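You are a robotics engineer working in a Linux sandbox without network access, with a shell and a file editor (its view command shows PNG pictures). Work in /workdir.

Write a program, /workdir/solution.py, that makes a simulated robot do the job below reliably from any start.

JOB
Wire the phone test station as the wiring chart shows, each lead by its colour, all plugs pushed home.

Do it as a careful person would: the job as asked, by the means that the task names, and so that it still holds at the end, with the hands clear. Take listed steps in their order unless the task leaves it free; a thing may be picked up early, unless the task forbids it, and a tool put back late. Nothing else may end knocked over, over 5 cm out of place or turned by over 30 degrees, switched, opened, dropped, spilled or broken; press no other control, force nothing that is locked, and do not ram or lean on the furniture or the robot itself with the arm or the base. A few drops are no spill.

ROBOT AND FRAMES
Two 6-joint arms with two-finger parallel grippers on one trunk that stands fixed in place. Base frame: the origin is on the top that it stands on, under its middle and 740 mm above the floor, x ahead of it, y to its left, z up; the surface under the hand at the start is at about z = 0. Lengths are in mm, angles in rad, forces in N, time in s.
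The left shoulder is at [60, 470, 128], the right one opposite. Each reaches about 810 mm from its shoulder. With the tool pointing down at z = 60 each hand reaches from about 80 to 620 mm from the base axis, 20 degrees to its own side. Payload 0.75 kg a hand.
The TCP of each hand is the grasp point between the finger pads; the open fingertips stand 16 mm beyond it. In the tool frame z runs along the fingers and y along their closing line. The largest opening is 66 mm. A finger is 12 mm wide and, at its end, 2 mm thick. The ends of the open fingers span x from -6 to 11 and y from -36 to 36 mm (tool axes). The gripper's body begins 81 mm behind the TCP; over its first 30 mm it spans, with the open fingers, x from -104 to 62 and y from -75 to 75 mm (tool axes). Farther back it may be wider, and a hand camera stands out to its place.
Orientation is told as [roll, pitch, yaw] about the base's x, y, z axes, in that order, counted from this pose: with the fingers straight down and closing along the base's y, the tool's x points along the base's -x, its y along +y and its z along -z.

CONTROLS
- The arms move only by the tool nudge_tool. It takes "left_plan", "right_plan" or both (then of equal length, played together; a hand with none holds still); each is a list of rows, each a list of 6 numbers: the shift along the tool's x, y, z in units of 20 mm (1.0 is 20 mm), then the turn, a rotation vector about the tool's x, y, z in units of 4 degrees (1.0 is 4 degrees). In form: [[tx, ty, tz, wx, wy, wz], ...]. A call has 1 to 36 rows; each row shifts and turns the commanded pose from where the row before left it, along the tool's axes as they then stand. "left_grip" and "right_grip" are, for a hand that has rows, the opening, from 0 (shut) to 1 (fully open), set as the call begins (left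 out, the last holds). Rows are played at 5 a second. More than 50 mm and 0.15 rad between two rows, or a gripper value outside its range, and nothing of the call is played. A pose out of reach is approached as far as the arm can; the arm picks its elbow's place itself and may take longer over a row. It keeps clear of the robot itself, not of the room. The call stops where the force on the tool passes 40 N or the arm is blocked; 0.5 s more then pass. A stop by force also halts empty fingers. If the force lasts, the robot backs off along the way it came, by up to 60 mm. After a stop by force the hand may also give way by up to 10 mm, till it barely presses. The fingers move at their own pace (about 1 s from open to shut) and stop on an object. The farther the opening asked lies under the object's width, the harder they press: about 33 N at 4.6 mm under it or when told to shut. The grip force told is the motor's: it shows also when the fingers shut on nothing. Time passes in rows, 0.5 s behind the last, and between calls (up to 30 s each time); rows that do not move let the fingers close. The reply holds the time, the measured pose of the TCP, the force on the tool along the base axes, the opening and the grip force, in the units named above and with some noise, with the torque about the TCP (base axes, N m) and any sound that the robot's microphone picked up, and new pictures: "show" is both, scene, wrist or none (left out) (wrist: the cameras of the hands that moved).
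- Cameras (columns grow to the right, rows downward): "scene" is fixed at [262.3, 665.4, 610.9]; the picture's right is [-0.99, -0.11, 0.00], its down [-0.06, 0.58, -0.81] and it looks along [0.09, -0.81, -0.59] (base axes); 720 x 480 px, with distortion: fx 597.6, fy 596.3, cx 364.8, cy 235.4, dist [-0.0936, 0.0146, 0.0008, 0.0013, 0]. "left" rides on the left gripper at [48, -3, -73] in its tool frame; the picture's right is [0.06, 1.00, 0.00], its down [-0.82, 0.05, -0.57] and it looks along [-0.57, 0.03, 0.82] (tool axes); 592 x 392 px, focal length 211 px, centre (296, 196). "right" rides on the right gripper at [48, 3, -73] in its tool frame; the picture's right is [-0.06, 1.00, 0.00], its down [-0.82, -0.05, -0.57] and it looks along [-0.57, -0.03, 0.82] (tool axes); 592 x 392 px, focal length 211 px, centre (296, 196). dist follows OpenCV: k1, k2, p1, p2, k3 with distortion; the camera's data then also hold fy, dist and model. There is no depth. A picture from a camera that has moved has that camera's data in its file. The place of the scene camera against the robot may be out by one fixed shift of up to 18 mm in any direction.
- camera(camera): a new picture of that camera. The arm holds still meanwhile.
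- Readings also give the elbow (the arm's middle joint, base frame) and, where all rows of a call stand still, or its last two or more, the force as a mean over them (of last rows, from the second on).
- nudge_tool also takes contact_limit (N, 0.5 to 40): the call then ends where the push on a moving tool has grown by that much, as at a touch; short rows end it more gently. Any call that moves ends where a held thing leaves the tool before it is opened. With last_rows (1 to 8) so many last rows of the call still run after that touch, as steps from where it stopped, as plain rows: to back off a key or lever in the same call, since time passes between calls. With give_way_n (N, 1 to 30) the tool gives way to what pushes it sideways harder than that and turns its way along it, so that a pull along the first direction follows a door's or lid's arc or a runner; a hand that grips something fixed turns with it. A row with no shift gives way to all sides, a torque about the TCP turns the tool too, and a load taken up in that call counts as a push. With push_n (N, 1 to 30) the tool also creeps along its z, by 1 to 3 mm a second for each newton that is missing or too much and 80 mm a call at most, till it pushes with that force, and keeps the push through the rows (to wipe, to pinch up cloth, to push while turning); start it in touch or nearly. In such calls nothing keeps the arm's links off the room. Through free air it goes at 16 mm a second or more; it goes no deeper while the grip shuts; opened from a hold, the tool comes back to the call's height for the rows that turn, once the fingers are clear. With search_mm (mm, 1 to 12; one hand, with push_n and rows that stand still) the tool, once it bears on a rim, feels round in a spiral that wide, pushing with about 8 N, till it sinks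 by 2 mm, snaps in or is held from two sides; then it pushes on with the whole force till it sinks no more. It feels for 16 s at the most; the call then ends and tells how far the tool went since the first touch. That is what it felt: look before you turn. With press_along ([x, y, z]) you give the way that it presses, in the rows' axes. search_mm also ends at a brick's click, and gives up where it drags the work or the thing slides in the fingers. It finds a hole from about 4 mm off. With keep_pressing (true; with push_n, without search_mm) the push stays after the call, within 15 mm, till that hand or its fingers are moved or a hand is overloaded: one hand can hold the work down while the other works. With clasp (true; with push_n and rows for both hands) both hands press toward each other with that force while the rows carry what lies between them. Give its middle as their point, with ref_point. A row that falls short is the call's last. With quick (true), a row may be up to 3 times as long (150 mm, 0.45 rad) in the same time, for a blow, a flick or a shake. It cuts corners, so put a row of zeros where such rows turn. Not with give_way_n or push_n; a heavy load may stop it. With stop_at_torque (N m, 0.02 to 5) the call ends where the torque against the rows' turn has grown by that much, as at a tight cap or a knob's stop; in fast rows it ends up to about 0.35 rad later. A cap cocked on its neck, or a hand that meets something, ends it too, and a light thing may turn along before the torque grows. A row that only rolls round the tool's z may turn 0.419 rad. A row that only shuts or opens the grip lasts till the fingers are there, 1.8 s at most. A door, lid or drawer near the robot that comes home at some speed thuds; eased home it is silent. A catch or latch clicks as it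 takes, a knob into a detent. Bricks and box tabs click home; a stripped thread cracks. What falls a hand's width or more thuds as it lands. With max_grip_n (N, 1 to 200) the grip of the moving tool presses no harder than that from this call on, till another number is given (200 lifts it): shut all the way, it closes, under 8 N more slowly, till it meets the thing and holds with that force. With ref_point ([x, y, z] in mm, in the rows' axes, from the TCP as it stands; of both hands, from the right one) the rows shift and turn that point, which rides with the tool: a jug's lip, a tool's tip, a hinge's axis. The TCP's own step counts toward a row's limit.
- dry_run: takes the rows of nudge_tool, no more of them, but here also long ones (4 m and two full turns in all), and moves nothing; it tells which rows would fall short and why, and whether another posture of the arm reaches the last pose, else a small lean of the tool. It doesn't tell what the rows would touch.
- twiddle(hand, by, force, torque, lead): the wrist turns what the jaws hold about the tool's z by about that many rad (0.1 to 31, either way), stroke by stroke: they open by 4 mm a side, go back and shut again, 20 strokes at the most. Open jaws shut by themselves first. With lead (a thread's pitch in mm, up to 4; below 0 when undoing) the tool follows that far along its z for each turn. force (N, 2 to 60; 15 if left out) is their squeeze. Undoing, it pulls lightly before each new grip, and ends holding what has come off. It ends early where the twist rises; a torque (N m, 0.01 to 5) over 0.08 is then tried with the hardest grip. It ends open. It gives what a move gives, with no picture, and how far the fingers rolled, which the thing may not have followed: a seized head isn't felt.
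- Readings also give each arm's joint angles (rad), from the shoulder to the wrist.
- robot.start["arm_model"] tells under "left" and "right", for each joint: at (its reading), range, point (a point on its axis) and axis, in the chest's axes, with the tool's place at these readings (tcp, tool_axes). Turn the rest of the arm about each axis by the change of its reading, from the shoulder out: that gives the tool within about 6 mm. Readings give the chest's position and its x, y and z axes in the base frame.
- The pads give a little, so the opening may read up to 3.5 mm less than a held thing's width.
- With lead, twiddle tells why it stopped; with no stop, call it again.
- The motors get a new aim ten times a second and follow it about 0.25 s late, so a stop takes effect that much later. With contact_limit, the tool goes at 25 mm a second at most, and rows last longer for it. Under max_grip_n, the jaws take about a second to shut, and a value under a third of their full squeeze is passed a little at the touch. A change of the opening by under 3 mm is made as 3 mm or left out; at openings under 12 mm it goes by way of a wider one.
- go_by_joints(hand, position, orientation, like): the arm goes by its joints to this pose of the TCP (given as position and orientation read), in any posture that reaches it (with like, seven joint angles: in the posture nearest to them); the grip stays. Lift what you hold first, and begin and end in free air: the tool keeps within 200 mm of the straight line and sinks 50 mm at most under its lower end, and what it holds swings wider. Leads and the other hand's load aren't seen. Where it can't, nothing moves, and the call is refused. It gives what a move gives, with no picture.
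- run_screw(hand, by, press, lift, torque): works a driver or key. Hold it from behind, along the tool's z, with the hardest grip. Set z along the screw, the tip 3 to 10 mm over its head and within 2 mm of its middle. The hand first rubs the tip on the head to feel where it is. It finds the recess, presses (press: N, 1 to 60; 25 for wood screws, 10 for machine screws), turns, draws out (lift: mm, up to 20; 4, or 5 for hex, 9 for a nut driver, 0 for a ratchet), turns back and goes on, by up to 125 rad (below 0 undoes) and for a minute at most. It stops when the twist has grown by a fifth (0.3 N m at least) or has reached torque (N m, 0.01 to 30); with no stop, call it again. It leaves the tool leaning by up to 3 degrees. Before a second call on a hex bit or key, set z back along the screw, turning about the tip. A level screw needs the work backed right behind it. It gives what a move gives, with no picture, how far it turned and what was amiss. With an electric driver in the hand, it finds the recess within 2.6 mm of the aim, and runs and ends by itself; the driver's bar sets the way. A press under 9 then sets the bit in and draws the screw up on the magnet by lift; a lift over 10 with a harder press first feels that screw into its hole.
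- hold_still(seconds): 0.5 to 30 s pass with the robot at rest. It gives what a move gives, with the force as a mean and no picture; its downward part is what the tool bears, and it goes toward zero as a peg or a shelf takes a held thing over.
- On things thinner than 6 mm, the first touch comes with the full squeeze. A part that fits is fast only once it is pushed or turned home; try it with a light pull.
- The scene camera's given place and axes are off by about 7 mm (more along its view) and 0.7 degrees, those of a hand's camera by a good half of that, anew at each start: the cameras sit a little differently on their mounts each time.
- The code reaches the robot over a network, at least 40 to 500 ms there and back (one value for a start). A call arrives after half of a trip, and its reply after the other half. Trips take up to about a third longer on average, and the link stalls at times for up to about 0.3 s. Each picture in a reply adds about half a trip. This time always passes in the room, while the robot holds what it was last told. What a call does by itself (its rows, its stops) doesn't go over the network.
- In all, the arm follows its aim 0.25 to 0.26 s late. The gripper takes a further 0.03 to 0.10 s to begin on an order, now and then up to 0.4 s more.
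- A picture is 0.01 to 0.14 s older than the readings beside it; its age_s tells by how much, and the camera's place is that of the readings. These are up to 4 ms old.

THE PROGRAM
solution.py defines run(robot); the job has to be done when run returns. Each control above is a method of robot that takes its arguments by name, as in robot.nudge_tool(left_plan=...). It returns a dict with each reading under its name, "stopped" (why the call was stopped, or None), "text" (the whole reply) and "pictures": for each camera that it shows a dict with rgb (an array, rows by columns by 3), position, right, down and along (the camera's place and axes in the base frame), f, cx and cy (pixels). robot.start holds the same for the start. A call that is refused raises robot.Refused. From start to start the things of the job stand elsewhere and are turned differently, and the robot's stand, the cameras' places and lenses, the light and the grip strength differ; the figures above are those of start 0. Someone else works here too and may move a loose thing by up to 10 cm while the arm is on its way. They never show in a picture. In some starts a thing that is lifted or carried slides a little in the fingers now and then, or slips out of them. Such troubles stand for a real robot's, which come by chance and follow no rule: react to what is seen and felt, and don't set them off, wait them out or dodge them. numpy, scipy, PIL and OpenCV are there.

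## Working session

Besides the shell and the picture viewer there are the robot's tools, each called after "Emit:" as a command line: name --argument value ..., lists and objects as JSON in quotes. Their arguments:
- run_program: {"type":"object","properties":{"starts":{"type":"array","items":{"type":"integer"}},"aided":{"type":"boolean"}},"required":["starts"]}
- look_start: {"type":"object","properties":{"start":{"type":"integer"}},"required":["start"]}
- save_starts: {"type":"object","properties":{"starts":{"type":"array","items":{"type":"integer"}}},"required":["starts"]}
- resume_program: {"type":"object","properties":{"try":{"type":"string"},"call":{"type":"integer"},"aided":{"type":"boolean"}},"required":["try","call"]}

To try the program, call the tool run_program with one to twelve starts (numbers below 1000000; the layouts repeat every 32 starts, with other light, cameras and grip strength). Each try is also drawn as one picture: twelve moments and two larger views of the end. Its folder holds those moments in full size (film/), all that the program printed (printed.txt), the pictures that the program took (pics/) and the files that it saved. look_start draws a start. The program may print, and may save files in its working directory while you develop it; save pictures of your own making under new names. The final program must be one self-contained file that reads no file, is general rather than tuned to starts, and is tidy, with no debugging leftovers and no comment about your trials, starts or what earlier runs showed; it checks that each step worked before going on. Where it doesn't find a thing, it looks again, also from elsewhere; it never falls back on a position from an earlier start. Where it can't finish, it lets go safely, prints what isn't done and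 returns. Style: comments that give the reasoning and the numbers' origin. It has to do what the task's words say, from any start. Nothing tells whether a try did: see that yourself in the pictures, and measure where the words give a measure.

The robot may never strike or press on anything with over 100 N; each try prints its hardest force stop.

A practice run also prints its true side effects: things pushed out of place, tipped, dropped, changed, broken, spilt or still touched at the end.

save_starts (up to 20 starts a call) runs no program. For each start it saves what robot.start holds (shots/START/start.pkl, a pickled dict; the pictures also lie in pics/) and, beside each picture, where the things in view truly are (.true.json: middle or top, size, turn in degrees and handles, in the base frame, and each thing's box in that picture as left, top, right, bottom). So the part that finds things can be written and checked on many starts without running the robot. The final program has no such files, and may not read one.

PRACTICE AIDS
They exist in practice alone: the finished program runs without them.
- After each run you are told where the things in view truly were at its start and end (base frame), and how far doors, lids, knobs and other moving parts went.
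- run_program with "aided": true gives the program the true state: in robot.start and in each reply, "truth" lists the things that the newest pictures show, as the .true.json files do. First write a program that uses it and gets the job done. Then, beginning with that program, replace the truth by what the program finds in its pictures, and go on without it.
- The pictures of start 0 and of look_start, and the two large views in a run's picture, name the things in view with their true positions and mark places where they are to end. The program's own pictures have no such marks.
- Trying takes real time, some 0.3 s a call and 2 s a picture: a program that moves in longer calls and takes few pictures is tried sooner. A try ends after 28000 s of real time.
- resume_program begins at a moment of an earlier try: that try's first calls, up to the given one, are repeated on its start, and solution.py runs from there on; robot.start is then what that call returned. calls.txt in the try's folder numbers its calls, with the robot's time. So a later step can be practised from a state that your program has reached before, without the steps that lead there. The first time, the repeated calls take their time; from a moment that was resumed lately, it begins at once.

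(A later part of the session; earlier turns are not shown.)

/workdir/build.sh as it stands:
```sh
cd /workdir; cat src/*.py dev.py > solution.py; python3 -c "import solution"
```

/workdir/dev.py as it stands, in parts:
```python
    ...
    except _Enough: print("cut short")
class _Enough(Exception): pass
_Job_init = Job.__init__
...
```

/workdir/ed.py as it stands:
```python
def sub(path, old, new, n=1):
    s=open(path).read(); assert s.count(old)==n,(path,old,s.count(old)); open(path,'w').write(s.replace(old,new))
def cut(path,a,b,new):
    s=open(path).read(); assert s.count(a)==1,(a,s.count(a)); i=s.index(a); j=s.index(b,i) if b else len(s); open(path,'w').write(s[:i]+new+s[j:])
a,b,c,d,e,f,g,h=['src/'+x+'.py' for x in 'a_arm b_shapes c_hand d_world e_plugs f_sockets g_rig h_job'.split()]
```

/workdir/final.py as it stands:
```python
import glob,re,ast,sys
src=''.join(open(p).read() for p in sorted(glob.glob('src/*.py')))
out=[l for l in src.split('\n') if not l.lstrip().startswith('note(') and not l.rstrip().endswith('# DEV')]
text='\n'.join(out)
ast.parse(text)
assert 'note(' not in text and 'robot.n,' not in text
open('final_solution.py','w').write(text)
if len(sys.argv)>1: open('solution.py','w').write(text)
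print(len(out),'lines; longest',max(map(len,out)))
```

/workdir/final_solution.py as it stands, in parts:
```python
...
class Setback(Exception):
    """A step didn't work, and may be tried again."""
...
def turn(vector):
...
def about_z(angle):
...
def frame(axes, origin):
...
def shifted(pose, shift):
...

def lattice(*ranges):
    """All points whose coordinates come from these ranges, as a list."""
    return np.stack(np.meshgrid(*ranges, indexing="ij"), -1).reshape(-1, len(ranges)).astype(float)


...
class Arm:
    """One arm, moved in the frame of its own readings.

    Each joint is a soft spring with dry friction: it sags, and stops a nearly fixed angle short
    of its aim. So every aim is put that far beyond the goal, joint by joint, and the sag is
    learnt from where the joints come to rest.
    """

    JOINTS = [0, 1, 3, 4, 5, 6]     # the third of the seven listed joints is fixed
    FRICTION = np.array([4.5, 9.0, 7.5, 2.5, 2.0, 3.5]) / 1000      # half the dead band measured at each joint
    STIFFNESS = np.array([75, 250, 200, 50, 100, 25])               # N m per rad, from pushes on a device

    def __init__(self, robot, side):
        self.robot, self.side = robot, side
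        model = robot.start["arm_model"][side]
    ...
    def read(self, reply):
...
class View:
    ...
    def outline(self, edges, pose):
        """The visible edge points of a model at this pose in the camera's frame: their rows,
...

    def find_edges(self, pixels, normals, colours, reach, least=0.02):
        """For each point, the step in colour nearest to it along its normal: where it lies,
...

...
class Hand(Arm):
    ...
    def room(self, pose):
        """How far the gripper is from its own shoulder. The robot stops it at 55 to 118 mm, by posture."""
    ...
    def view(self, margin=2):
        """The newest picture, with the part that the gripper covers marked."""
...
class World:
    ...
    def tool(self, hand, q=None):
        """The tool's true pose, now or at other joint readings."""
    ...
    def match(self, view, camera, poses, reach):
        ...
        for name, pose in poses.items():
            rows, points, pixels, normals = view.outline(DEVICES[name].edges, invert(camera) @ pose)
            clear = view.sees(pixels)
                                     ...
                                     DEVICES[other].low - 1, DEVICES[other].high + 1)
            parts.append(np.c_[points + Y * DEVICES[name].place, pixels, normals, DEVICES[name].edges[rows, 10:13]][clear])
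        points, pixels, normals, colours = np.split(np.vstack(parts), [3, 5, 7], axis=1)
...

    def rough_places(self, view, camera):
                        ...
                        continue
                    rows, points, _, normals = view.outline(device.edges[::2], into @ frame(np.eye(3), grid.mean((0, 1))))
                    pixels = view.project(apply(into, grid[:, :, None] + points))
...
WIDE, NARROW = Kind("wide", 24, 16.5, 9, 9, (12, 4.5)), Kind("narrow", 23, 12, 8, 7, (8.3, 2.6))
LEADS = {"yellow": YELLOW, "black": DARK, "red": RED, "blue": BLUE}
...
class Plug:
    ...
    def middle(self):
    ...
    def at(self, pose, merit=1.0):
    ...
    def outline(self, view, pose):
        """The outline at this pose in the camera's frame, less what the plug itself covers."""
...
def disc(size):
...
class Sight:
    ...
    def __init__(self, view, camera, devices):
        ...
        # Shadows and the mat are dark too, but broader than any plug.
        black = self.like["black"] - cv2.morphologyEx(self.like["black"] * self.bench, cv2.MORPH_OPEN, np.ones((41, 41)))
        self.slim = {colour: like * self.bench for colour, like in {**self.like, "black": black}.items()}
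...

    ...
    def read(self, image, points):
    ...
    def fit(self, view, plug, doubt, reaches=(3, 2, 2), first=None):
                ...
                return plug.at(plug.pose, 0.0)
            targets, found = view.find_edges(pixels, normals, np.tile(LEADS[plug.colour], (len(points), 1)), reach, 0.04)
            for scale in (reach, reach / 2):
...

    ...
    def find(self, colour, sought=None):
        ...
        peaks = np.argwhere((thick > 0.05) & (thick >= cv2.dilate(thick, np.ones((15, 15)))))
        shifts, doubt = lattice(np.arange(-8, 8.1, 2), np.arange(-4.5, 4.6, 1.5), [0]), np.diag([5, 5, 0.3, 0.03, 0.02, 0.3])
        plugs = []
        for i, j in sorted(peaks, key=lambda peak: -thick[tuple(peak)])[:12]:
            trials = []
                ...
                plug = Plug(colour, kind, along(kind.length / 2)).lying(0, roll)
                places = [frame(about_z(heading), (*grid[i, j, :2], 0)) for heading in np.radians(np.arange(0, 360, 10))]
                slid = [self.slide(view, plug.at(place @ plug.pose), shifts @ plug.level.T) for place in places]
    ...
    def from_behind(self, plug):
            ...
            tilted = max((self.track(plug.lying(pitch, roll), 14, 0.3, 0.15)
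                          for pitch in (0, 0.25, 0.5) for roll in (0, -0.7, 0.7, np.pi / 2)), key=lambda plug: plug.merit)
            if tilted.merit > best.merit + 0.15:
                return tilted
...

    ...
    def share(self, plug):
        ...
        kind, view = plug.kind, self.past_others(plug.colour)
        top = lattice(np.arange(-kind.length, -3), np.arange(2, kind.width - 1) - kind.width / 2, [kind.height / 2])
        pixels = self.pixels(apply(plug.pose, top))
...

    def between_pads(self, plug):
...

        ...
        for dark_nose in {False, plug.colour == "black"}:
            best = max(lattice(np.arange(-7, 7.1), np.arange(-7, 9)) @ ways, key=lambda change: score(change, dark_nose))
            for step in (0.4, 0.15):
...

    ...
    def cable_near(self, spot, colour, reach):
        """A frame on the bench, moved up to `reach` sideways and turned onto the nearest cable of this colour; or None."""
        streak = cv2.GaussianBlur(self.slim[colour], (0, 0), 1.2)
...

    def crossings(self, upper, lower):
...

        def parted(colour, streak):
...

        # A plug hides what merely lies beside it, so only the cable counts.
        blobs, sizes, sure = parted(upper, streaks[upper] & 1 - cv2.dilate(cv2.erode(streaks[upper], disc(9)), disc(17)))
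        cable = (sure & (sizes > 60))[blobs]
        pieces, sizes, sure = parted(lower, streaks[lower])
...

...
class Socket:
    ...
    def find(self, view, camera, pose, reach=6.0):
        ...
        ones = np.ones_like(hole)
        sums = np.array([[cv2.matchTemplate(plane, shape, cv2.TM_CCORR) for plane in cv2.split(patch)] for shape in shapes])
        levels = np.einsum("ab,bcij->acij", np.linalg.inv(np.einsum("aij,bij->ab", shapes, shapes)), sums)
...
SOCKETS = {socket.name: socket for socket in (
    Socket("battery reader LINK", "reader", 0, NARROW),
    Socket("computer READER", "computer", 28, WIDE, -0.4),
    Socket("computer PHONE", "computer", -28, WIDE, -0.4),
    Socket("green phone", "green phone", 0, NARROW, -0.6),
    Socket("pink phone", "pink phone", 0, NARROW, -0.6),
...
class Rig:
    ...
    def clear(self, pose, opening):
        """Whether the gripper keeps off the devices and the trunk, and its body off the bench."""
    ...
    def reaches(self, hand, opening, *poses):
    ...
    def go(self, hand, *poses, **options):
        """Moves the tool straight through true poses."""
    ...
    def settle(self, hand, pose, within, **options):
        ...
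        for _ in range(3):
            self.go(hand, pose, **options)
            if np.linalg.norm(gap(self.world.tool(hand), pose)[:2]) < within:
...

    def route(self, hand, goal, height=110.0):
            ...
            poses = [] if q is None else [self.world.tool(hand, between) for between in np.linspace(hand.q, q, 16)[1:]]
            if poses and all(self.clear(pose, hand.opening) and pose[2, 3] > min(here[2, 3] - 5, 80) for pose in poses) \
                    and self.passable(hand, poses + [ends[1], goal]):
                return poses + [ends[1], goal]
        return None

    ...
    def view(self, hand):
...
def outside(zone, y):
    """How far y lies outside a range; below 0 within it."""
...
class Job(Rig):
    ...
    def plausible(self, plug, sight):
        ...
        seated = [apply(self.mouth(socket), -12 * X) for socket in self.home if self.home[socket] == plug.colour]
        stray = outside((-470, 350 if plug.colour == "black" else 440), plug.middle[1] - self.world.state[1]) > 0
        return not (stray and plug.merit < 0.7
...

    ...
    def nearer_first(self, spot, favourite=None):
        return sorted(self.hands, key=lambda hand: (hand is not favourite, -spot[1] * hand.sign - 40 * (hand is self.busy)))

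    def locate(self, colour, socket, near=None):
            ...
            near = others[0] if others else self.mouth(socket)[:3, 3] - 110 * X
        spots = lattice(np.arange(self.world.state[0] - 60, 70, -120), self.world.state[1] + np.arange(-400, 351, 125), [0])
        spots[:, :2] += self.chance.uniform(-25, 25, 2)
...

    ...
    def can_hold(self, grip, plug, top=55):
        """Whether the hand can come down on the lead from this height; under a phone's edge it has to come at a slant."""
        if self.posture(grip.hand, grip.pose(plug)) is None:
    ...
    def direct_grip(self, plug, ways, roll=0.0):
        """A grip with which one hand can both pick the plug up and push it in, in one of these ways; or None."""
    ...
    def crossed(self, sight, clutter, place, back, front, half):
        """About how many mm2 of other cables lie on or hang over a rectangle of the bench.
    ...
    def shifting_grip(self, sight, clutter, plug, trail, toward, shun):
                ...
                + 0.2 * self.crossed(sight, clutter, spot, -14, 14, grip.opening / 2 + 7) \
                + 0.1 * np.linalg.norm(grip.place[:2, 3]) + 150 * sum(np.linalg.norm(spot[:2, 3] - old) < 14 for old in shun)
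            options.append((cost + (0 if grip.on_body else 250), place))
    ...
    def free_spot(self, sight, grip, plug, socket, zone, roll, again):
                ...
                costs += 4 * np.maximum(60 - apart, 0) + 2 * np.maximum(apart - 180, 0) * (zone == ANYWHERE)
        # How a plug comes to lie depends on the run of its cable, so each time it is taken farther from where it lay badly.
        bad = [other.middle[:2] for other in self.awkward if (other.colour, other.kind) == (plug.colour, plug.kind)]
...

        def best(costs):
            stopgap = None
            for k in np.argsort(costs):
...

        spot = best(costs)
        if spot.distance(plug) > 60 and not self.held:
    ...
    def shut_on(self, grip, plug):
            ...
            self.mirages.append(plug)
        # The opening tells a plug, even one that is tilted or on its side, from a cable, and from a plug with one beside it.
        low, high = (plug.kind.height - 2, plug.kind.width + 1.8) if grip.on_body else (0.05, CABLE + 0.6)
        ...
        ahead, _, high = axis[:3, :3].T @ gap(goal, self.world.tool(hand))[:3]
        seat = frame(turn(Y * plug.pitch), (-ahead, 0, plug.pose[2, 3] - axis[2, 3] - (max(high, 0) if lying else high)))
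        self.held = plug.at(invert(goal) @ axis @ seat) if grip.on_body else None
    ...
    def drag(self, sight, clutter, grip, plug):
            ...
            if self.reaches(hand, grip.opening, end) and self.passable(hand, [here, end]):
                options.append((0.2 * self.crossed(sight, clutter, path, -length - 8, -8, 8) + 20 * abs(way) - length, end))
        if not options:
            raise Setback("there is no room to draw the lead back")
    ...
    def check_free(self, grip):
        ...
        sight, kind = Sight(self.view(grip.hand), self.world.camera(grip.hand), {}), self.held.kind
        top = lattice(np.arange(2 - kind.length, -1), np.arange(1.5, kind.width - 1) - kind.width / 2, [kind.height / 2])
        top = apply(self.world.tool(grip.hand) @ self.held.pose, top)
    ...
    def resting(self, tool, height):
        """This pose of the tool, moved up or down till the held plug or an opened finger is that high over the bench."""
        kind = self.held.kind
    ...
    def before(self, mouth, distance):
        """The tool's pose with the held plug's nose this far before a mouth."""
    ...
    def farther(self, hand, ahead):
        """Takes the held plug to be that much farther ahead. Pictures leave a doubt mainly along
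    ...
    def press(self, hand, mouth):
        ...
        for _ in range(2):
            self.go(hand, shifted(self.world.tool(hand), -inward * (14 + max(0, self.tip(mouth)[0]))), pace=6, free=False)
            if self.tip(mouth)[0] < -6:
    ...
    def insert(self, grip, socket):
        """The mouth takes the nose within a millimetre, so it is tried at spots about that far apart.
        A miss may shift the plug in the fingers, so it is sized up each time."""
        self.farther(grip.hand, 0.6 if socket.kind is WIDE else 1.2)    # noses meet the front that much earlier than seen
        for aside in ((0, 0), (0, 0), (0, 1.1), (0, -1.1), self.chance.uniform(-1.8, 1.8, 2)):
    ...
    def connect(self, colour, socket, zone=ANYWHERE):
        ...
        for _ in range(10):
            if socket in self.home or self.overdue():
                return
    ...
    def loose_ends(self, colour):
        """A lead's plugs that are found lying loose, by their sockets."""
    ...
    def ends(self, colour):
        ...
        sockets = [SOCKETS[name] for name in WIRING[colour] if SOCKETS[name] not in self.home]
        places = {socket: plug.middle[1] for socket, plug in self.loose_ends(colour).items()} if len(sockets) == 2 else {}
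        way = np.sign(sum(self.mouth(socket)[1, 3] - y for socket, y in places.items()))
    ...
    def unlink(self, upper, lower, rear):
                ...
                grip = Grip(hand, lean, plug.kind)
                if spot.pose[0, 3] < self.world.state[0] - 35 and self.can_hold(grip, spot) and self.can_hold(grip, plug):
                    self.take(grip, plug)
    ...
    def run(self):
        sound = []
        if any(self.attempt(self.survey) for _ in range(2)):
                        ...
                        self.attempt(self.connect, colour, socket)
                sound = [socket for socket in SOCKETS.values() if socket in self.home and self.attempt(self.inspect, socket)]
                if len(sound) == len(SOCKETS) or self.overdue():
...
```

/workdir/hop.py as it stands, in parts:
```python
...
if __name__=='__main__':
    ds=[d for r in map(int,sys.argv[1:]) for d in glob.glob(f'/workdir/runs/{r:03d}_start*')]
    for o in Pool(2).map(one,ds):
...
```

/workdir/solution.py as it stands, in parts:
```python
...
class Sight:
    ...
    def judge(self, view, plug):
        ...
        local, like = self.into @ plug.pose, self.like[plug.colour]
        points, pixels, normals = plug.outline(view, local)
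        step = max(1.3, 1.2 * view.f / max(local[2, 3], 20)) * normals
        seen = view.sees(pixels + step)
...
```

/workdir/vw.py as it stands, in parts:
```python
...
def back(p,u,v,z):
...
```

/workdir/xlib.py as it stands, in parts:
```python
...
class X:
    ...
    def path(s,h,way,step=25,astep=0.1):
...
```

```bash
cd /workdir && cp final_solution.py /tmp/before.py && python3 - <<'E'
from ed import *
def wrap(path, start, at, indent):
    """break the line that holds `start` before `at`"""
    s=open(path).read(); assert s.count(start)==1,(start,s.count(start))
    i=s.rfind('\n',0,s.index(start))+1; j=s.index('\n',i); l=s[i:j]; assert l.count(at)==1,(l,at); k=l.index(at)
    if isinstance(indent,str): indent=l.index(indent)+len(indent)
    open(path,'w').write(s[:i]+l[:k].rstrip()+'\n'+' '*indent+l[k:]+s[j:])
wrap(d,'parts.append(np.c_[points + Y','DEVICES[name].edges','np.c_[')
wrap(d,'rows, points, _, normals = view.outline(device.edges','into @ frame','view.outline(')
wrap(e,'black = self.like["black"] - cv2','cv2.MORPH_OPEN','morphologyEx(')
wrap(e,'targets, found = view.find_edges(pixels, normals, np.tile(LEADS','reach, 0.04','find_edges(')
wrap(e,'places = [frame(about_z(heading), (*grid','for heading','places = [')
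sub(e,'''                          for pitch in (0, 0.25, 0.5) for roll in (0, -0.7, 0.7, np.pi / 2)), key=lambda plug: plug.merit)''','''                          for pitch in (0, 0.25, 0.5) for roll in (0, -0.7, 0.7, np.pi / 2)),
                         key=lambda plug: plug.merit)''')
wrap(e,'best = max(lattice(np.arange(-7, 7.1)','key=lambda','best = max(')
sub(e,'"""A frame on the bench, moved up to `reach` sideways and turned onto the nearest cable of this colour; or None."""','"""A frame on the bench, moved sideways within `reach` and turned onto a cable of this colour; or None."""')
wrap(f,'sums = np.array([[cv2','for shape in','np.array([')
wrap(h,'return sorted(self.hands, key=lambda hand: (hand is not fav','key=lambda','sorted(')
wrap(h,'spots = lattice(np.arange(self.world.state[0] - 60','self.world.state[1]','lattice(')
sub(h,'''"""Whether the hand can come down on the lead from this height; under a phone's edge it has to come at a slant."""''','''"""Whether the hand can come down on the lead from this height; under a phone's edge it comes at a slant."""''')
sub(h,'''+ 0.1 * np.linalg.norm(grip.place[:2, 3]) + 150''','''+ 0.1 * np.linalg.norm(grip.place[:2, 3]) \\
                + 150''')
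sub(h,"# How a plug comes to lie depends on the run of its cable, so each time it is taken farther from where it lay badly.","# How a plug comes to lie depends on the run of its cable, so it is taken ever farther from where it lay badly.")
sub(h,"# The opening tells a plug, even one that is tilted or on its side, from a cable, and from a plug with one beside it.","# The opening tells a plug, even a tilted one, from a cable, and from a plug with a cable beside it.")
wrap(h,'seat = frame(turn(Y * plug.pitch)','(-ahead','frame(')
wrap(h,'top = lattice(np.arange(2 - kind.length, -1)','[kind.height / 2]','lattice(')
sub(h,'"""This pose of the tool, moved up or down till the held plug or an opened finger is that high over the bench."""','"""This pose of the tool, moved up or down till the held plug or an opened finger is that high."""')
wrap(h,'self.go(hand, shifted(self.world.tool(hand), -inward','pace=6','self.go(')
sub(h,'''        self.farther(grip.hand, 0.6 if socket.kind is WIDE else 1.2)    # noses meet the front that much earlier than seen''','''        self.farther(grip.hand, 0.6 if socket.kind is WIDE else 1.2)    # noses touch that much earlier than seen''')
wrap(h,'sound = [socket for socket in SOCKETS.values()','if socket in self.home','sound = [')
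sub(h,'''                if spot.pose[0, 3] < self.world.state[0] - 35 and self.can_hold(grip, spot) and''','''                if spot.pose[0, 3] < self.world.state[0] - 35 \\
                        and self.can_hold(grip, spot) and''')
sub(g,'''            if poses and all(self.clear(pose, hand.opening) and pose[2, 3] > min(here[2, 3] - 5, 80) for pose in poses) \\
''','''            if poses and all(self.clear(pose, hand.opening) and pose[2, 3] > min(here[2, 3] - 5, 80)
                             for pose in poses) \\
''')
sub(g,''' and hand.room(pose) > 122 and self.reaches(hand, 66, pose) \\
                                and self.route''',''' and hand.room(pose) > 122 \\
                                and self.reaches(hand, 66, pose) and self.route''')
sub(h,'''        places = {socket: plug.middle[1] for socket, plug in self.loose_ends(colour).items()} if len(sockets) == 2 else {}''','''        places = {socket: plug.middle[1] for socket, plug in self.loose_ends(colour).items()} \\
            if len(sockets) == 2 else {}''')
E
python3 final.py; python3 - <<'E'
import ast
def norm(p):
    t=ast.parse(open(p).read())
    for n in ast.walk(t):
        if isinstance(n,(ast.FunctionDef,ast.ClassDef,ast.Module)) and ast.get_docstring(n): n.body=n.body[1:]
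    return ast.dump(t)
print('same',norm('/tmp/before.py')==norm('/workdir/final_solution.py'))
import sys; sys.path.insert(0,'/workdir')
import os; os.chdir('/workdir')
from ed import *
sub(e,'''        shifts, doubt = lattice(np.arange(-8, 8.1, 2), np.arange(-4.5, 4.6, 1.5), [0]), np.diag([5, 5, 0.3, 0.03, 0.02, 0.3])
        plugs = []
''','''        shifts = lattice(np.arange(-8, 8.1, 2), np.arange(-4.5, 4.6, 1.5), [0])
        doubt, plugs = np.diag([5, 5, 0.3, 0.03, 0.02, 0.3]), []
''')
sub(e,'''        blobs, sizes, sure = parted(upper, streaks[upper] & 1 - cv2.dilate(cv2.erode(streaks[upper], disc(9)), disc(17)))
''','''        plugs = cv2.dilate(cv2.erode(streaks[upper], disc(9)), disc(17))
        blobs, sizes, sure = parted(upper, streaks[upper] & 1 - plugs)
''')
sub(h,'''                options.append((0.2 * self.crossed(sight, clutter, path, -length - 8, -8, 8) + 20 * abs(way) - length, end))
''','''                cost = 0.2 * self.crossed(sight, clutter, path, -length - 8, -8, 8) + 20 * abs(way) - length
                options.append((cost, end))
''')
cut(h,'''        def best(costs):
''','''        spot = best(costs)''','''        def serves(place):
            """The plug won't come to rest quite where it is put. Where one spot has failed, its cable turns it back."""
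            rests = ((-15, 0.3), (15, -0.3), (0, place.heading)) if again else ((-15, place.heading), (15, place.heading))
            return all(self.direct_grip(plug.at(frame(about_z(heading), place.pose[:3, 3] + aside * Y)), ways, roll)
                       for aside, heading in rests)

        def best(costs):
            stopgap = None
            for k in np.argsort(costs):
                if stopgap and costs[k] > 1e4 and outside(zone, stopgap.pose[1, 3]) <= 0:
                    break
                if self.can_hold(copy.copy(grip), places[k]):
                    if serves(places[k]):
                        return places[k]
                    stopgap = stopgap or places[k]
            if stopgap is None:
                raise Setback("there is no room to lay the plug down")
            return stopgap

''')
sub(h,'''            rests = ((-15, 0.3), (15, -0.3), (0, place.heading)) if again else ((-15, place.heading), (15, place.heading))
''','''            yaw = place.heading
            rests = ((-15, 0.3), (15, -0.3), (0, yaw)) if again else ((-15, yaw), (15, yaw))
''')
E
python3 final.py; awk 'length>120{print FNR": "length": "$0}' final_solution.py
python3 - <<'E'
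import ast,re,collections
src=open('/workdir/final_solution.py').read(); t=ast.parse(src)
loads=collections.Counter()
for n in ast.walk(t):
    if isinstance(n,ast.Name) and isinstance(n.ctx,ast.Load): loads[n.id]+=1
    if isinstance(n,ast.Attribute) and isinstance(n.ctx,ast.Load): loads[n.attr]+=1
for n in ast.walk(t):
    if isinstance(n,(ast.FunctionDef,ast.ClassDef)) and not loads[n.name] and n.name!='__init__': print('unused def',n.name)
    if isinstance(n,ast.Attribute) and isinstance(n.ctx,ast.Store) and not loads[n.attr]: print('unused attr',n.attr,n.lineno)
    if isinstance(n,ast.FunctionDef):
        ld={m.id for m in ast.walk(n) if isinstance(m,ast.Name) and isinstance(m.ctx,ast.Load)}
        st={m.id for m in ast.walk(n) if isinstance(m,ast.Name) and isinstance(m.ctx,ast.Store)}|{a.arg for a in n.args.args}
        for x in st-ld-{'_','self'}: print('unused local',n.name,x)
for n in t.body:
    if isinstance(n,ast.Assign):
        for m in ast.walk(n.targets[0]):
            if isinstance(m,ast.Name) and not loads[m.id]: print('unused const',m.id)
E
```

```text
2183 lines; longest 125
same True
2188 lines; longest 120
unused local judge points
```

```bash
cd /workdir && python3 - <<'E'
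from ed import *
sub(e,'''        points, pixels, normals = plug.outline(view, local)
        step = max(1.3, 1.2''','''        _, pixels, normals = plug.outline(view, local)
        step = max(1.3, 1.2''')
E
sed -i 's/^class _Enough(Exception)/class _Enough(BaseException)/' dev.py; sh build.sh; python3 -c "import ast;ast.parse(open('solution.py').read())"
```

```text
(no output)
```

Emit:
run_program --starts '[536,568,538,570,524,540,537,512,522,535,542,543]' --aided true

```text
start 536: the program ran to its end; ended at 941 s after 463 calls; force stops 0; side effects: none; picture: runs/048_start536/film.png
truly, at the start (base frame, mm): yellow test lead middle [252.0, 36.0, 3.0]; wide yellow plug middle [330.0, 130.0, 5.0], turned -57.0 degrees; narrow yellow plug middle [368.0, 71.0, 4.0], turned -57.0 degrees; black test lead middle [243.0, 307.0, 2.0]; wide black plug middle [360.0, 270.0, 5.0], turned -125.0 degrees; narrow black plug middle [317.0, 214.0, 4.0], turned -125.0 degrees; red test lead middle [205.0, -233.0, 2.0]; wide red plug middle [286.0, -143.0, 5.0], turned -59.0 degrees; narrow red plug middle [321.0, -204.0, 4.0], turned -59.0 degrees; blue test lead middle [272.0, -54.0, 4.0]; wide blue plug middle [363.0, -6.0, 5.0], turned -60.0 degrees; narrow blue plug middle [397.0, -67.0, 4.0], turned -60.0 degrees; wiring chart middle [658.0, 72.0, 162.0], turned -92.0 degrees
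truly, at the end (base frame, mm): yellow test lead middle [325.0, 240.0, 21.0]; wide yellow plug middle [430.0, 198.0, 40.0], turned -90.0 degrees; narrow yellow plug middle [429.0, 285.0, 40.0], turned -90.0 degrees; black test lead middle [324.0, 46.0, 18.0]; wide black plug middle [430.0, 142.0, 40.0], turned -89.0 degrees; narrow black plug middle [429.0, -50.0, 40.0], turned -90.0 degrees; red test lead middle [350.0, -62.0, 24.0]; wide red plug middle [430.0, -141.0, 40.0], turned -91.0 degrees; narrow red plug middle [429.0, 50.0, 40.0], turned -89.0 degrees; blue test lead middle [359.0, -168.0, 26.0]; wide blue plug middle [430.0, -264.0, 40.0], turned -93.0 degrees; narrow blue plug middle [429.0, -189.0, 40.0], turned -90.0 degrees; yellow cloth middle [381.0, 623.0, 25.0], its own corners [[423.0, 511.0, 3.0], [407.0, 619.0, 11.0], [269.0, 698.0, 3.0], [467.0, 687.0, 3.0]], 27% lying open
home 8 calls 463

start 568: the program ran to its end; ended at 850 s after 412 calls; force stops 0; side effects: none; picture: runs/048_start568/film.png
truly, at the start (base frame, mm): yellow test lead middle [252.0, 36.0, 3.0]; wide yellow plug middle [330.0, 130.0, 5.0], turned -57.0 degrees; narrow yellow plug middle [368.0, 71.0, 4.0], turned -57.0 degrees; black test lead middle [243.0, 307.0, 2.0]; wide black plug middle [360.0, 269.0, 5.0], turned -125.0 degrees; narrow black plug middle [317.0, 214.0, 4.0], turned -125.0 degrees; red test lead middle [204.0, -233.0, 2.0]; wide red plug middle [286.0, -143.0, 5.0], turned -59.0 degrees; narrow red plug middle [321.0, -204.0, 4.0], turned -59.0 degrees; blue test lead middle [272.0, -54.0, 4.0]; wide blue plug middle [363.0, -6.0, 5.0], turned -60.0 degrees; narrow blue plug middle [397.0, -67.0, 4.0], turned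 -60.0 degrees; wiring chart middle [659.0, 72.0, 162.0], turned -92.0 degrees
truly, at the end (base frame, mm): yellow test lead middle [326.0, 241.0, 21.0]; wide yellow plug middle [430.0, 198.0, 40.0], turned -90.0 degrees; narrow yellow plug middle [429.0, 285.0, 40.0], turned -90.0 degrees; black test lead middle [324.0, 45.0, 20.0]; wide black plug middle [430.0, 142.0, 40.0], turned -90.0 degrees; narrow black plug middle [429.0, -50.0, 40.0], turned -90.0 degrees; red test lead middle [349.0, -41.0, 28.0]; wide red plug middle [430.0, -141.0, 40.0], turned -91.0 degrees; narrow red plug middle [429.0, 50.0, 40.0], turned -90.0 degrees; blue test lead middle [366.0, -176.0, 20.0]; wide blue plug middle [430.0, -265.0, 40.0], turned -91.0 degrees; yellow cloth middle [382.0, 623.0, 25.0], its own corners [[423.0, 511.0, 3.0], [407.0, 619.0, 11.0], [269.0, 698.0, 3.0], [467.0, 687.0, 3.0]], 27% lying open
home 8 calls 412

start 538: the program ran to its end; ended at 934 s after 380 calls; force stops 0; side effects: none; picture: runs/048_start538/film.png
truly, at the start (base frame, mm): yellow test lead middle [246.0, 4.0, 2.0]; wide yellow plug middle [333.0, 58.0, 5.0], turned -53.0 degrees; narrow yellow plug middle [374.0, 2.0, 4.0], turned -53.0 degrees; black test lead middle [217.0, 254.0, 2.0]; wide black plug middle [335.0, 225.0, 5.0], turned -121.0 degrees; narrow black plug middle [298.0, 165.0, 4.0], turned -121.0 degrees; red test lead middle [209.0, -231.0, 2.0]; wide red plug middle [327.0, -202.0, 5.0], turned -93.0 degrees; narrow red plug middle [322.0, -272.0, 4.0], turned -93.0 degrees; blue test lead middle [173.0, -58.0, 2.0]; wide blue plug middle [295.0, -62.0, 5.0], turned -109.0 degrees; narrow blue plug middle [271.0, -128.0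, 4.0], turned -109.0 degrees; wiring chart middle [609.0, -51.0, 162.0], turned -87.0 degrees
truly, at the end (base frame, mm): yellow test lead middle [279.0, 178.0, 23.0]; wide yellow plug middle [380.0, 148.0, 40.0], turned -89.0 degrees; narrow yellow plug middle [379.0, 235.0, 40.0], turned -90.0 degrees; black test lead middle [274.0, -4.0, 20.0]; wide black plug middle [380.0, 92.0, 40.0], turned -90.0 degrees; narrow black plug middle [379.0, -100.0, 40.0], turned -91.0 degrees; red test lead middle [294.0, -97.0, 26.0]; wide red plug middle [380.0, -191.0, 40.0], turned -91.0 degrees; narrow red plug middle [379.0, 0.0, 41.0], turned -90.0 degrees; blue test lead middle [275.0, -271.0, 22.0]; wide blue plug middle [381.0, -315.0, 40.0], turned -91.0 degrees; narrow blue plug middle [379.0, -239.0, 40.0], turned -90.0 degrees
home 8 calls 380

start 570: the program ran to its end; ended at 735 s after 355 calls; force stops 0; side effects: none; picture: runs/048_start570/film.png
truly, at the start (base frame, mm): yellow test lead middle [246.0, 4.0, 2.0]; wide yellow plug middle [333.0, 58.0, 5.0], turned -53.0 degrees; narrow yellow plug middle [374.0, 2.0, 4.0], turned -53.0 degrees; black test lead middle [217.0, 254.0, 2.0]; wide black plug middle [335.0, 225.0, 5.0], turned -121.0 degrees; narrow black plug middle [298.0, 165.0, 4.0], turned -121.0 degrees; red test lead middle [209.0, -231.0, 2.0]; wide red plug middle [327.0, -202.0, 5.0], turned -93.0 degrees; narrow red plug middle [322.0, -272.0, 4.0], turned -93.0 degrees; blue test lead middle [173.0, -58.0, 2.0]; wide blue plug middle [295.0, -62.0, 5.0], turned -109.0 degrees; narrow blue plug middle [271.0, -128.0, 4.0], turned -109.0 degrees; wiring chart middle [609.0, -51.0, 162.0], turned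 -87.0 degrees
truly, at the end (base frame, mm): yellow test lead middle [285.0, 168.0, 23.0]; wide yellow plug middle [380.0, 148.0, 40.0], turned -89.0 degrees; narrow yellow plug middle [379.0, 235.0, 41.0], turned -90.0 degrees; black test lead middle [274.0, -4.0, 21.0]; wide black plug middle [380.0, 92.0, 41.0], turned -90.0 degrees; narrow black plug middle [379.0, -100.0, 40.0], turned -91.0 degrees; red test lead middle [294.0, -98.0, 26.0]; wide red plug middle [380.0, -191.0, 40.0], turned -91.0 degrees; narrow red plug middle [379.0, 0.0, 40.0], turned -90.0 degrees; blue test lead middle [275.0, -270.0, 23.0]; wide blue plug middle [381.0, -315.0, 40.0], turned -91.0 degrees; narrow blue plug middle [379.0, -239.0, 41.0], turned -90.0 degrees
home 8 calls 355

start 524: the program ran to its end; ended at 819 s after 371 calls; force stops 0; side effects: none; picture: runs/048_start524/film.png
truly, at the start (base frame, mm): yellow test lead middle [269.0, 45.0, 3.0]; wide yellow plug middle [385.0, 6.0, 5.0], turned -126.0 degrees; narrow yellow plug middle [342.0, -50.0, 4.0], turned -125.0 degrees; black test lead middle [278.0, 125.0, 3.0]; wide black plug middle [368.0, 205.0, 5.0], turned -65.0 degrees; narrow black plug middle [398.0, 142.0, 4.0], turned -65.0 degrees; red test lead middle [165.0, -195.0, 2.0]; wide red plug middle [281.0, -231.0, 5.0], turned -124.0 degrees; narrow red plug middle [240.0, -289.0, 4.0], turned -124.0 degrees; blue test lead middle [217.0, -77.0, 2.0]; wide blue plug middle [335.0, -103.0, 5.0], turned -119.0 degrees; narrow blue plug middle [300.0, -164.0, 4.0], turned -119.0 degrees; wiring chart middle [667.0, -74.0, 162.0], turned -91.0 degrees
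truly, at the end (base frame, mm): yellow test lead middle [325.0, 142.0, 22.0]; wide yellow plug middle [430.0, 98.0, 40.0], turned -90.0 degrees; narrow yellow plug middle [429.0, 185.0, 40.0], turned -90.0 degrees; black test lead middle [324.0, -54.0, 19.0]; wide black plug middle [430.0, 42.0, 40.0], turned -90.0 degrees; narrow black plug middle [429.0, -150.0, 40.0], turned -90.0 degrees; red test lead middle [340.0, -145.0, 32.0]; wide red plug middle [430.0, -241.0, 40.0], turned -91.0 degrees; narrow red plug middle [429.0, -50.0, 40.0], turned -90.0 degrees; blue test lead middle [325.0, -328.0, 20.0]; wide blue plug middle [430.0, -365.0, 40.0], turned -90.0 degrees; narrow blue plug middle [429.0, -289.0, 39.0], turned -90.0 degrees
home 8 calls 371

start 540: the program ran to its end; ended at 658 s after 321 calls; force stops 0; side effects: none; picture: runs/048_start540/film.png
truly, at the start (base frame, mm): yellow test lead middle [203.0, 24.0, 2.0]; wide yellow plug middle [314.0, 58.0, 5.0], turned -82.0 degrees; narrow yellow plug middle [322.0, -11.0, 4.0], turned -82.0 degrees; black test lead middle [189.0, 231.0, 2.0]; wide black plug middle [310.0, 228.0, 5.0], turned -108.0 degrees; narrow black plug middle [287.0, 162.0, 4.0], turned -108.0 degrees; red test lead middle [181.0, -276.0, 2.0]; wide red plug middle [262.0, -185.0, 5.0], turned -59.0 degrees; narrow red plug middle [298.0, -246.0, 4.0], turned -59.0 degrees; blue test lead middle [108.0, -83.0, 2.0]; wide blue plug middle [212.0, -21.0, 5.0], turned -76.0 degrees; narrow blue plug middle [228.0, -89.0, 4.0], turned -76.0 degrees; wiring chart middle [614.0, 31.0, 162.0], turned -90.0 degrees
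truly, at the end (base frame, mm): yellow test lead middle [275.0, 191.0, 20.0]; wide yellow plug middle [380.0, 148.0, 40.0], turned -90.0 degrees; narrow yellow plug middle [379.0, 235.0, 40.0], turned -89.0 degrees; black test lead middle [274.0, -4.0, 20.0]; wide black plug middle [380.0, 92.0, 40.0], turned -90.0 degrees; narrow black plug middle [379.0, -100.0, 40.0], turned -91.0 degrees; red test lead middle [293.0, -99.0, 24.0]; wide red plug middle [380.0, -191.0, 40.0], turned -91.0 degrees; narrow red plug middle [379.0, 0.0, 39.0], turned -90.0 degrees; blue test lead middle [275.0, -272.0, 21.0]; wide blue plug middle [380.0, -315.0, 40.0], turned -91.0 degrees; narrow blue plug middle [379.0, -239.0, 40.0], turned -90.0 degrees; yellow cloth middle [332.0, 573.0, 25.0], its own corners [[373.0, 461.0, 3.0], [357.0, 569.0, 11.0], [219.0, 648.0, 3.0], [417.0, 637.0, 3.0]], 27% lying open
home 8 calls 321

start 537: the program ran to its end; ended at 697 s after 295 calls; force stops 0; side effects: none; picture: runs/048_start537/film.png
truly, at the start (base frame, mm): yellow test lead middle [145.0, 1.0, 2.0]; wide yellow plug middle [231.0, 87.0, 5.0], turned -62.0 degrees; narrow yellow plug middle [263.0, 25.0, 4.0], turned -62.0 degrees; black test lead middle [172.0, 160.0, 2.0]; wide black plug middle [254.0, 250.0, 5.0], turned -59.0 degrees; narrow black plug middle [289.0, 189.0, 4.0], turned -59.0 degrees; red test lead middle [56.0, -102.0, 2.0]; wide red plug middle [178.0, -100.0, 5.0], turned -106.0 degrees; narrow red plug middle [157.0, -167.0, 4.0], turned -106.0 degrees; blue test lead middle [168.0, -135.0, 5.0]; wide blue plug middle [268.0, -74.0, 5.0], turned -72.0 degrees; narrow blue plug middle [289.0, -141.0, 4.0], turned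 -72.0 degrees; wiring chart middle [551.0, -90.0, 162.0], turned -95.0 degrees
truly, at the end (base frame, mm): yellow test lead middle [226.0, 184.0, 21.0]; wide yellow plug middle [330.0, 148.0, 40.0], turned -90.0 degrees; narrow yellow plug middle [329.0, 235.0, 40.0], turned -90.0 degrees; black test lead middle [224.0, -3.0, 18.0]; wide black plug middle [330.0, 92.0, 40.0], turned -90.0 degrees; narrow black plug middle [329.0, -100.0, 39.0], turned -92.0 degrees; red test lead middle [245.0, -97.0, 24.0]; wide red plug middle [330.0, -191.0, 40.0], turned -91.0 degrees; narrow red plug middle [329.0, 0.0, 41.0], turned -90.0 degrees; blue test lead middle [229.0, -278.0, 21.0]; wide blue plug middle [330.0, -315.0, 39.0], turned -90.0 degrees; narrow blue plug middle [329.0, -239.0, 40.0], turned -90.0 degrees; wiring chart middle [551.0, -90.0, 162.0], turned -95.0 degrees
home 8 calls 295

start 512: the program ran to its end; ended at 662 s after 328 calls; force stops 0; side effects: none; picture: runs/048_start512/film.png
truly, at the start (base frame, mm): yellow test lead middle [218.0, 50.0, 2.0]; wide yellow plug middle [338.0, 67.0, 5.0], turned -99.0 degrees; narrow yellow plug middle [327.0, -2.0, 4.0], turned -99.0 degrees; black test lead middle [280.0, 153.0, 2.0]; wide black plug middle [391.0, 204.0, 5.0], turned -82.0 degrees; narrow black plug middle [399.0, 134.0, 4.0], turned -82.0 degrees; red test lead middle [145.0, -144.0, 3.0]; wide red plug middle [260.0, -106.0, 5.0], turned -88.0 degrees; narrow red plug middle [261.0, -176.0, 5.0], turned -88.0 degrees; blue test lead middle [291.0, -171.0, 2.0]; wide blue plug middle [375.0, -82.0, 5.0], turned -60.0 degrees; narrow blue plug middle [408.0, -144.0, 4.0], turned -60.0 degrees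; wiring chart middle [644.0, -98.0, 162.0], turned -98.0 degrees
truly, at the end (base frame, mm): yellow test lead middle [327.0, 181.0, 24.0]; wide yellow plug middle [430.0, 148.0, 41.0], turned -90.0 degrees; narrow yellow plug middle [429.0, 234.0, 40.0], turned -87.0 degrees; black test lead middle [324.0, -4.0, 21.0]; wide black plug middle [430.0, 92.0, 40.0], turned -90.0 degrees; narrow black plug middle [429.0, -100.0, 40.0], turned -90.0 degrees; red test lead middle [345.0, -95.0, 23.0]; wide red plug middle [430.0, -191.0, 39.0], turned -91.0 degrees; narrow red plug middle [429.0, 0.0, 40.0], turned -89.0 degrees; blue test lead middle [325.0, -281.0, 22.0]; wide blue plug middle [430.0, -315.0, 41.0], turned -90.0 degrees; narrow blue plug middle [429.0, -239.0, 40.0], turned -90.0 degrees
home 8 calls 328

start 522: the program ran to its end; ended at 687 s after 339 calls; force stops 0; side effects: none; picture: runs/048_start522/film.png
truly, at the start (base frame, mm): yellow test lead middle [197.0, -11.0, 3.0]; wide yellow plug middle [309.0, 38.0, 5.0], turned -84.0 degrees; narrow yellow plug middle [316.0, -32.0, 4.0], turned -84.0 degrees; black test lead middle [209.0, 206.0, 2.0]; wide black plug middle [327.0, 179.0, 5.0], turned -120.0 degrees; narrow black plug middle [292.0, 119.0, 4.0], turned -120.0 degrees; red test lead middle [186.0, -163.0, 2.0]; wide red plug middle [304.0, -193.0, 5.0], turned -121.0 degrees; narrow red plug middle [266.0, -253.0, 4.0], turned -121.0 degrees; blue test lead middle [137.0, -39.0, 2.0]; wide blue plug middle [257.0, -19.0, 5.0], turned -98.0 degrees; narrow blue plug middle [246.0, -89.0, 4.0], turned -98.0 degrees; wiring chart middle [625.0, 16.0, 162.0], turned -93.0 degrees
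truly, at the end (base frame, mm): yellow test lead middle [277.0, 178.0, 21.0]; wide yellow plug middle [380.0, 148.0, 39.0], turned -90.0 degrees; narrow yellow plug middle [379.0, 235.0, 40.0], turned -90.0 degrees; black test lead middle [274.0, -5.0, 20.0]; wide black plug middle [380.0, 92.0, 39.0], turned -90.0 degrees; narrow black plug middle [379.0, -100.0, 40.0], turned -91.0 degrees; red test lead middle [296.0, -97.0, 23.0]; wide red plug middle [380.0, -191.0, 40.0], turned -91.0 degrees; narrow red plug middle [379.0, 0.0, 40.0], turned -90.0 degrees; blue test lead middle [275.0, -272.0, 21.0]; wide blue plug middle [380.0, -315.0, 39.0], turned -91.0 degrees; narrow blue plug middle [379.0, -239.0, 41.0], turned -90.0 degrees
home 8 calls 339

start 535: the program ran to its end; ended at 901 s after 373 calls; force stops 0; side effects: none; picture: runs/048_start535/film.png
truly, at the start (base frame, mm): yellow test lead middle [64.0, 101.0, 3.0]; wide yellow plug middle [184.0, 77.0, 5.0], turned -118.0 degrees; narrow yellow plug middle [148.0, 16.0, 5.0], turned -118.0 degrees; black test lead middle [108.0, 192.0, 2.0]; wide black plug middle [229.0, 202.0, 5.0], turned -102.0 degrees; narrow black plug middle [213.0, 134.0, 4.0], turned -102.0 degrees; red test lead middle [83.0, -267.0, 2.0]; wide red plug middle [164.0, -177.0, 5.0], turned -59.0 degrees; narrow red plug middle [199.0, -237.0, 4.0], turned -59.0 degrees; blue test lead middle [156.0, 9.0, 2.0]; wide blue plug middle [278.0, 10.0, 5.0], turned -107.0 degrees; narrow blue plug middle [256.0, -57.0, 4.0], turned -107.0 degrees; wiring chart middle [515.0, 5.0, 162.0], turned -95.0 degrees
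truly, at the end (base frame, mm): yellow test lead middle [176.0, 191.0, 22.0]; wide yellow plug middle [280.0, 148.0, 40.0], turned -90.0 degrees; narrow yellow plug middle [279.0, 235.0, 40.0], turned -90.0 degrees; black test lead middle [174.0, -5.0, 20.0]; wide black plug middle [280.0, 92.0, 40.0], turned -90.0 degrees; narrow black plug middle [279.0, -100.0, 40.0], turned -90.0 degrees; red test lead middle [194.0, -99.0, 23.0]; wide red plug middle [280.0, -191.0, 40.0], turned -91.0 degrees; narrow red plug middle [279.0, 0.0, 40.0], turned -89.0 degrees; blue test lead middle [182.0, -279.0, 14.0]; wide blue plug middle [280.0, -315.0, 40.0], turned -91.0 degrees; narrow blue plug middle [279.0, -239.0, 40.0], turned -90.0 degrees
home 8 calls 373

start 542: the program ran to its end; ended at 738 s after 352 calls; force stops 0; side effects: none; picture: runs/048_start542/film.png
truly, at the start (base frame, mm): yellow test lead middle [183.0, 109.0, 2.0]; wide yellow plug middle [305.0, 110.0, 5.0], turned -107.0 degrees; narrow yellow plug middle [284.0, 43.0, 4.0], turned -107.0 degrees; black test lead middle [186.0, 266.0, 3.0]; wide black plug middle [304.0, 241.0, 5.0], turned -121.0 degrees; narrow black plug middle [268.0, 181.0, 4.0], turned -121.0 degrees; red test lead middle [131.0, -161.0, 3.0]; wide red plug middle [232.0, -94.0, 5.0], turned -73.0 degrees; narrow red plug middle [251.0, -161.0, 4.0], turned -73.0 degrees; blue test lead middle [191.0, -97.0, 2.0]; wide blue plug middle [288.0, -24.0, 5.0], turned -70.0 degrees; narrow blue plug middle [311.0, -90.0, 4.0], turned -70.0 degrees; wiring chart middle [619.0, -10.0, 162.0], turned -92.0 degrees
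truly, at the end (base frame, mm): yellow test lead middle [277.0, 181.0, 22.0]; wide yellow plug middle [380.0, 148.0, 40.0], turned -90.0 degrees; narrow yellow plug middle [379.0, 235.0, 40.0], turned -89.0 degrees; black test lead middle [274.0, -5.0, 19.0]; wide black plug middle [380.0, 92.0, 40.0], turned -90.0 degrees; narrow black plug middle [379.0, -100.0, 40.0], turned -90.0 degrees; red test lead middle [295.0, -96.0, 24.0]; wide red plug middle [381.0, -191.0, 40.0], turned -90.0 degrees; narrow red plug middle [379.0, 0.0, 40.0], turned -90.0 degrees; blue test lead middle [275.0, -283.0, 21.0]; wide blue plug middle [380.0, -315.0, 39.0], turned -90.0 degrees; narrow blue plug middle [379.0, -239.0, 40.0], turned -90.0 degrees
home 8 calls 352

start 543: the program ran to its end; ended at 674 s after 324 calls; force stops 0; side effects: none; picture: runs/048_start543/film.png
truly, at the start (base frame, mm): yellow test lead middle [173.0, 52.0, 2.0]; wide yellow plug middle [294.0, 67.0, 5.0], turned -100.0 degrees; narrow yellow plug middle [281.0, -2.0, 4.0], turned -100.0 degrees; black test lead middle [173.0, 151.0, 2.0]; wide black plug middle [287.0, 195.0, 5.0], turned -86.0 degrees; narrow black plug middle [291.0, 125.0, 4.0], turned -86.0 degrees; red test lead middle [87.0, -132.0, 3.0]; wide red plug middle [203.0, -99.0, 5.0], turned -91.0 degrees; narrow red plug middle [202.0, -169.0, 4.0], turned -91.0 degrees; blue test lead middle [183.0, -98.0, 10.0]; wide blue plug middle [270.0, -46.0, 5.0], turned -64.0 degrees; narrow blue plug middle [300.0, -109.0, 4.0], turned -64.0 degrees; wiring chart middle [605.0, 55.0, 162.0], turned -87.0 degrees
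truly, at the end (base frame, mm): yellow test lead middle [277.0, 179.0, 21.0]; wide yellow plug middle [380.0, 148.0, 40.0], turned -90.0 degrees; narrow yellow plug middle [379.0, 235.0, 40.0], turned -90.0 degrees; black test lead middle [274.0, -5.0, 21.0]; wide black plug middle [380.0, 92.0, 41.0], turned -90.0 degrees; narrow black plug middle [379.0, -100.0, 40.0], turned -90.0 degrees; red test lead middle [291.0, -104.0, 33.0]; wide red plug middle [380.0, -191.0, 40.0], turned -90.0 degrees; narrow red plug middle [379.0, 0.0, 40.0], turned -89.0 degrees; blue test lead middle [291.0, -258.0, 29.0]; wide blue plug middle [380.0, -315.0, 40.0], turned -90.0 degrees; narrow blue plug middle [379.0, -239.0, 40.0], turned -89.0 degrees; yellow cloth middle [331.0, 573.0, 25.0], its own corners [[373.0, 461.0, 3.0], [357.0, 569.0, 11.0], [219.0, 648.0, 3.0], [417.0, 637.0, 3.0]], 27% lying open
home 8 calls 324
```

```bash
cd /workdir && cp -r src src_run048 && python3 sm.py 048 | fold -w 230
```

```text
== 512 | S red/blue| PASS yellow black 239| 21 Y>READER c0 P shift| 39 Y>battery c0 P shift| PASS red blue -47| 62 R>OUT c0 P shift| 79 R>green c0 +| 105 B>IN c0 +| 126 B>POWER c0 +| 153 R>OUT c52 shift-CABLE w1.5| 165 R>OUT c0 +|
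 196 K>pink c0 shift| 212 K>pink c0 +| 238 K>PHONE c0 +| 265 Y>battery c0 +| 290 Y>READER c116 +| I 319 PHONE 0.58 0.4 0| I 320 PHONE 0.57 0.3 0| I 321 PHONE 0.4 0.1 0
== 522 | S yellow/blue| PASS yellow black 218| 21 Y>READER c0 P shift| 39 Y>battery c0 +| PASS blue red -284| 67 B>IN c0 P shift| 85 B>POWER c0 - - - +| 160 R>OUT c0 +| 182 R>green c0 +| 212 B>IN c0 +| 241 K>pink c0 shift| 258 K>p
ink c0 +| 284 K>PHONE c0 +| 307 Y>READER c78 +
== 524 | S black/yellow yellow/black| 21 Y>READER c0 UNLINK| S black/yellow| PASS blue red -325| 51 B>IN c0 P shift| 70 B>POWER c0 +| 96 R>OUT c0 +| PASS black yellow -87| 128 K>pink c0 shift| 144 K>pink c0 +| 174 K>PHONE c9 P shi
ft| 191 K>PHONE c7 P shift| 210 Y>READER c0 +| 234 Y>battery c0 +| 258 K>PHONE c0 +| 289 R>green c63 - +| 326 B>IN c0 - +| I 362 PHONE 0.43 0.1 0| I 363 PHONE 0.39 0.2 -1| I 364 PHONE 0.24 -0.1 0
== 535 | S yellow/blue| PASS yellow black 239| 21 Y>READER c0 P shift| 38 Y>battery c40 P shift| PASS blue red -269| 60 B>IN c0 P shift| 79 B>POWER c0 +| 105 R>OUT c0 +| 128 R>green c0 +| 154 B>IN c74 shift-CABLE w2.2| 165 B>IN c8
0 shift-CABLE w2.2| 177 B>IN c0 shift| 193 B>IN c0 +| 221 K>pink c0 shift| 237 K>pink c0 +| 262 K>PHONE c0 +| 288 Y>battery c0 +| 317 Y>READER c179 +| I 343 green 0.9 1.9 4| I 367 green 0.91 1.6 0
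== 536 | S yellow/blue blue/yellow| 21 Y>battery c0 UNLINK| S blue/yellow| PASS blue red -239| 51 B>IN c0 P shift| 74 B>POWER c0 +| 103 R>OUT c0 +| GATHER yellow 129.0 -31.0| 127 Y>battery c0 P shift| PASS black yellow 30| 150 K>p
ink c0 shift| 166 K>pink c0 shift| 182 K>pink c0 +| 212 K>PHONE c0 P shift| 232 Y>READER c0 +| 256 Y>battery c0 +| 279 K>PHONE c0 +| 305 R>green c122 shift !315 another cable lies on the plug| 321 R>green c141 shift| 337 R>green c
0 shift| 355 R>green c0 !365 the plug doesn't sit well in the| 371 R>green c0 !381 the plug doesn't sit well in the| 387 R>green c0 +| 424 B>IN c0 +| I 457 pink 0.4 -1.8 0| I 458 pink 0.3 -2.1 -1
== 537 | S blue/red| PASS blue red -202| 20 B>IN c0 +| 47 B>POWER c0 +| 76 R>OUT c0 +| PASS yellow black 285| 102 Y>READER c0 P shift| 120 Y>battery c0 P shift| 140 K>pink c0 shift| 154 K>pink c0 +| 179 K>PHONE c0 +| 205 Y>READER 
c93 +| 233 Y>battery c29 +| 259 R>green c0 +
== 538 | S | PASS blue red -309| 20 B>IN c0 P shift| 40 B>POWER c0 - - - +| 110 R>OUT c0 +| PASS yellow black 257| 138 Y>READER c0 P shift| 155 Y>battery c0 P shift| 185 K>pink c0 shift| 199 K>pink c0 shift| 215 K>pink c0 +| 242 K
>PHONE c0 +| 266 Y>READER c162 +| 290 Y>battery c16 +| 316 R>green c0 +| 344 B>IN c0 +
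== 540 | S | PASS blue red -280| 20 B>IN c0 P shift| 38 B>POWER c0 +| 67 R>OUT c0 +| PASS yellow black 261| 97 Y>READER c0 P shift| 115 Y>battery c0 P shift| 134 K>pink c0 shift| 149 K>pink c0 +| 174 K>PHONE c0 +| 203 Y>battery c0
 +| 229 Y>READER c68 +| 254 R>green c0 +| 283 B>IN c0 +| I 311 battery 0.51 0.6 0| I 312 battery 0.49 0.5 1
== 542 | S red/blue| PASS yellow black 275| 21 Y>READER c0 P shift| 39 Y>battery c0 P shift| PASS red blue 11| 61 R>OUT c0 P shift| 78 R>green c0 P shift| 99 B>IN c0 +| 121 B>POWER c0 +| 146 R>green c0 +| 172 R>OUT c0 +| 197 K>pin
k c0 shift| 213 K>pink c0 shift| 230 K>pink c0 +| 254 K>PHONE c0 +| 278 Y>battery c0 +| 302 Y>READER c200 !306 the plug isn't where it was| 309 Y>READER c200 shift-CABLE w1.6| 318 Y>READER c61 +
== 543 | S red/blue| PASS yellow black 234| 21 Y>READER c0 P shift| 39 Y>battery c0 +| PASS red blue -7| 70 R>OUT c0 P shift| 87 R>green c23 +| 116 B>IN c0 +| 145 B>POWER c143 !154 another cable lies on the plug| 160 B>POWER c142 
!168 another cable lies on the plug| 174 B>POWER c130 +| 201 R>OUT c0 +| 226 K>pink c0 shift| 243 K>pink c0 +| 269 K>PHONE c0 +| 293 Y>READER c90 +
== 568 | S yellow/blue blue/yellow| 21 Y>battery c0 UNLINK| S blue/yellow| PASS blue red -239| 54 B>IN c0 P shift| 73 B>POWER c0 +| 99 R>OUT c0 +| GATHER yellow 129.0 -31.0| 124 Y>battery c0 P shift| PASS black yellow 28| 151 K>pi
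nk c0 shift| 167 K>pink c0 shift| 184 K>pink c0 +| 210 K>PHONE c0 P shift| 229 Y>READER c0 +| 253 Y>battery c0 +| 278 K>PHONE c0 +| 303 R>green c118 shift| 319 R>green c0 shift| 337 R>green c0 shift| 352 R>green c0 +| 376 B>IN c0 
+
== 570 | S | PASS blue red -308| 20 B>IN c0 P shift| 40 B>POWER c0 +| 68 R>OUT c0 +| PASS yellow black 258| 98 Y>READER c0 P shift| 115 Y>battery c0 P shift| 161 K>pink c0 shift| 176 K>pink c0 +| 200 K>PHONE c0 +| 224 Y>READER c0 
+| 248 Y>battery c188 shift-CABLE w2.0| 259 Y>battery c0 shift| 273 Y>battery c0 +| 297 R>green c0 +| 322 B>IN c0 +
```

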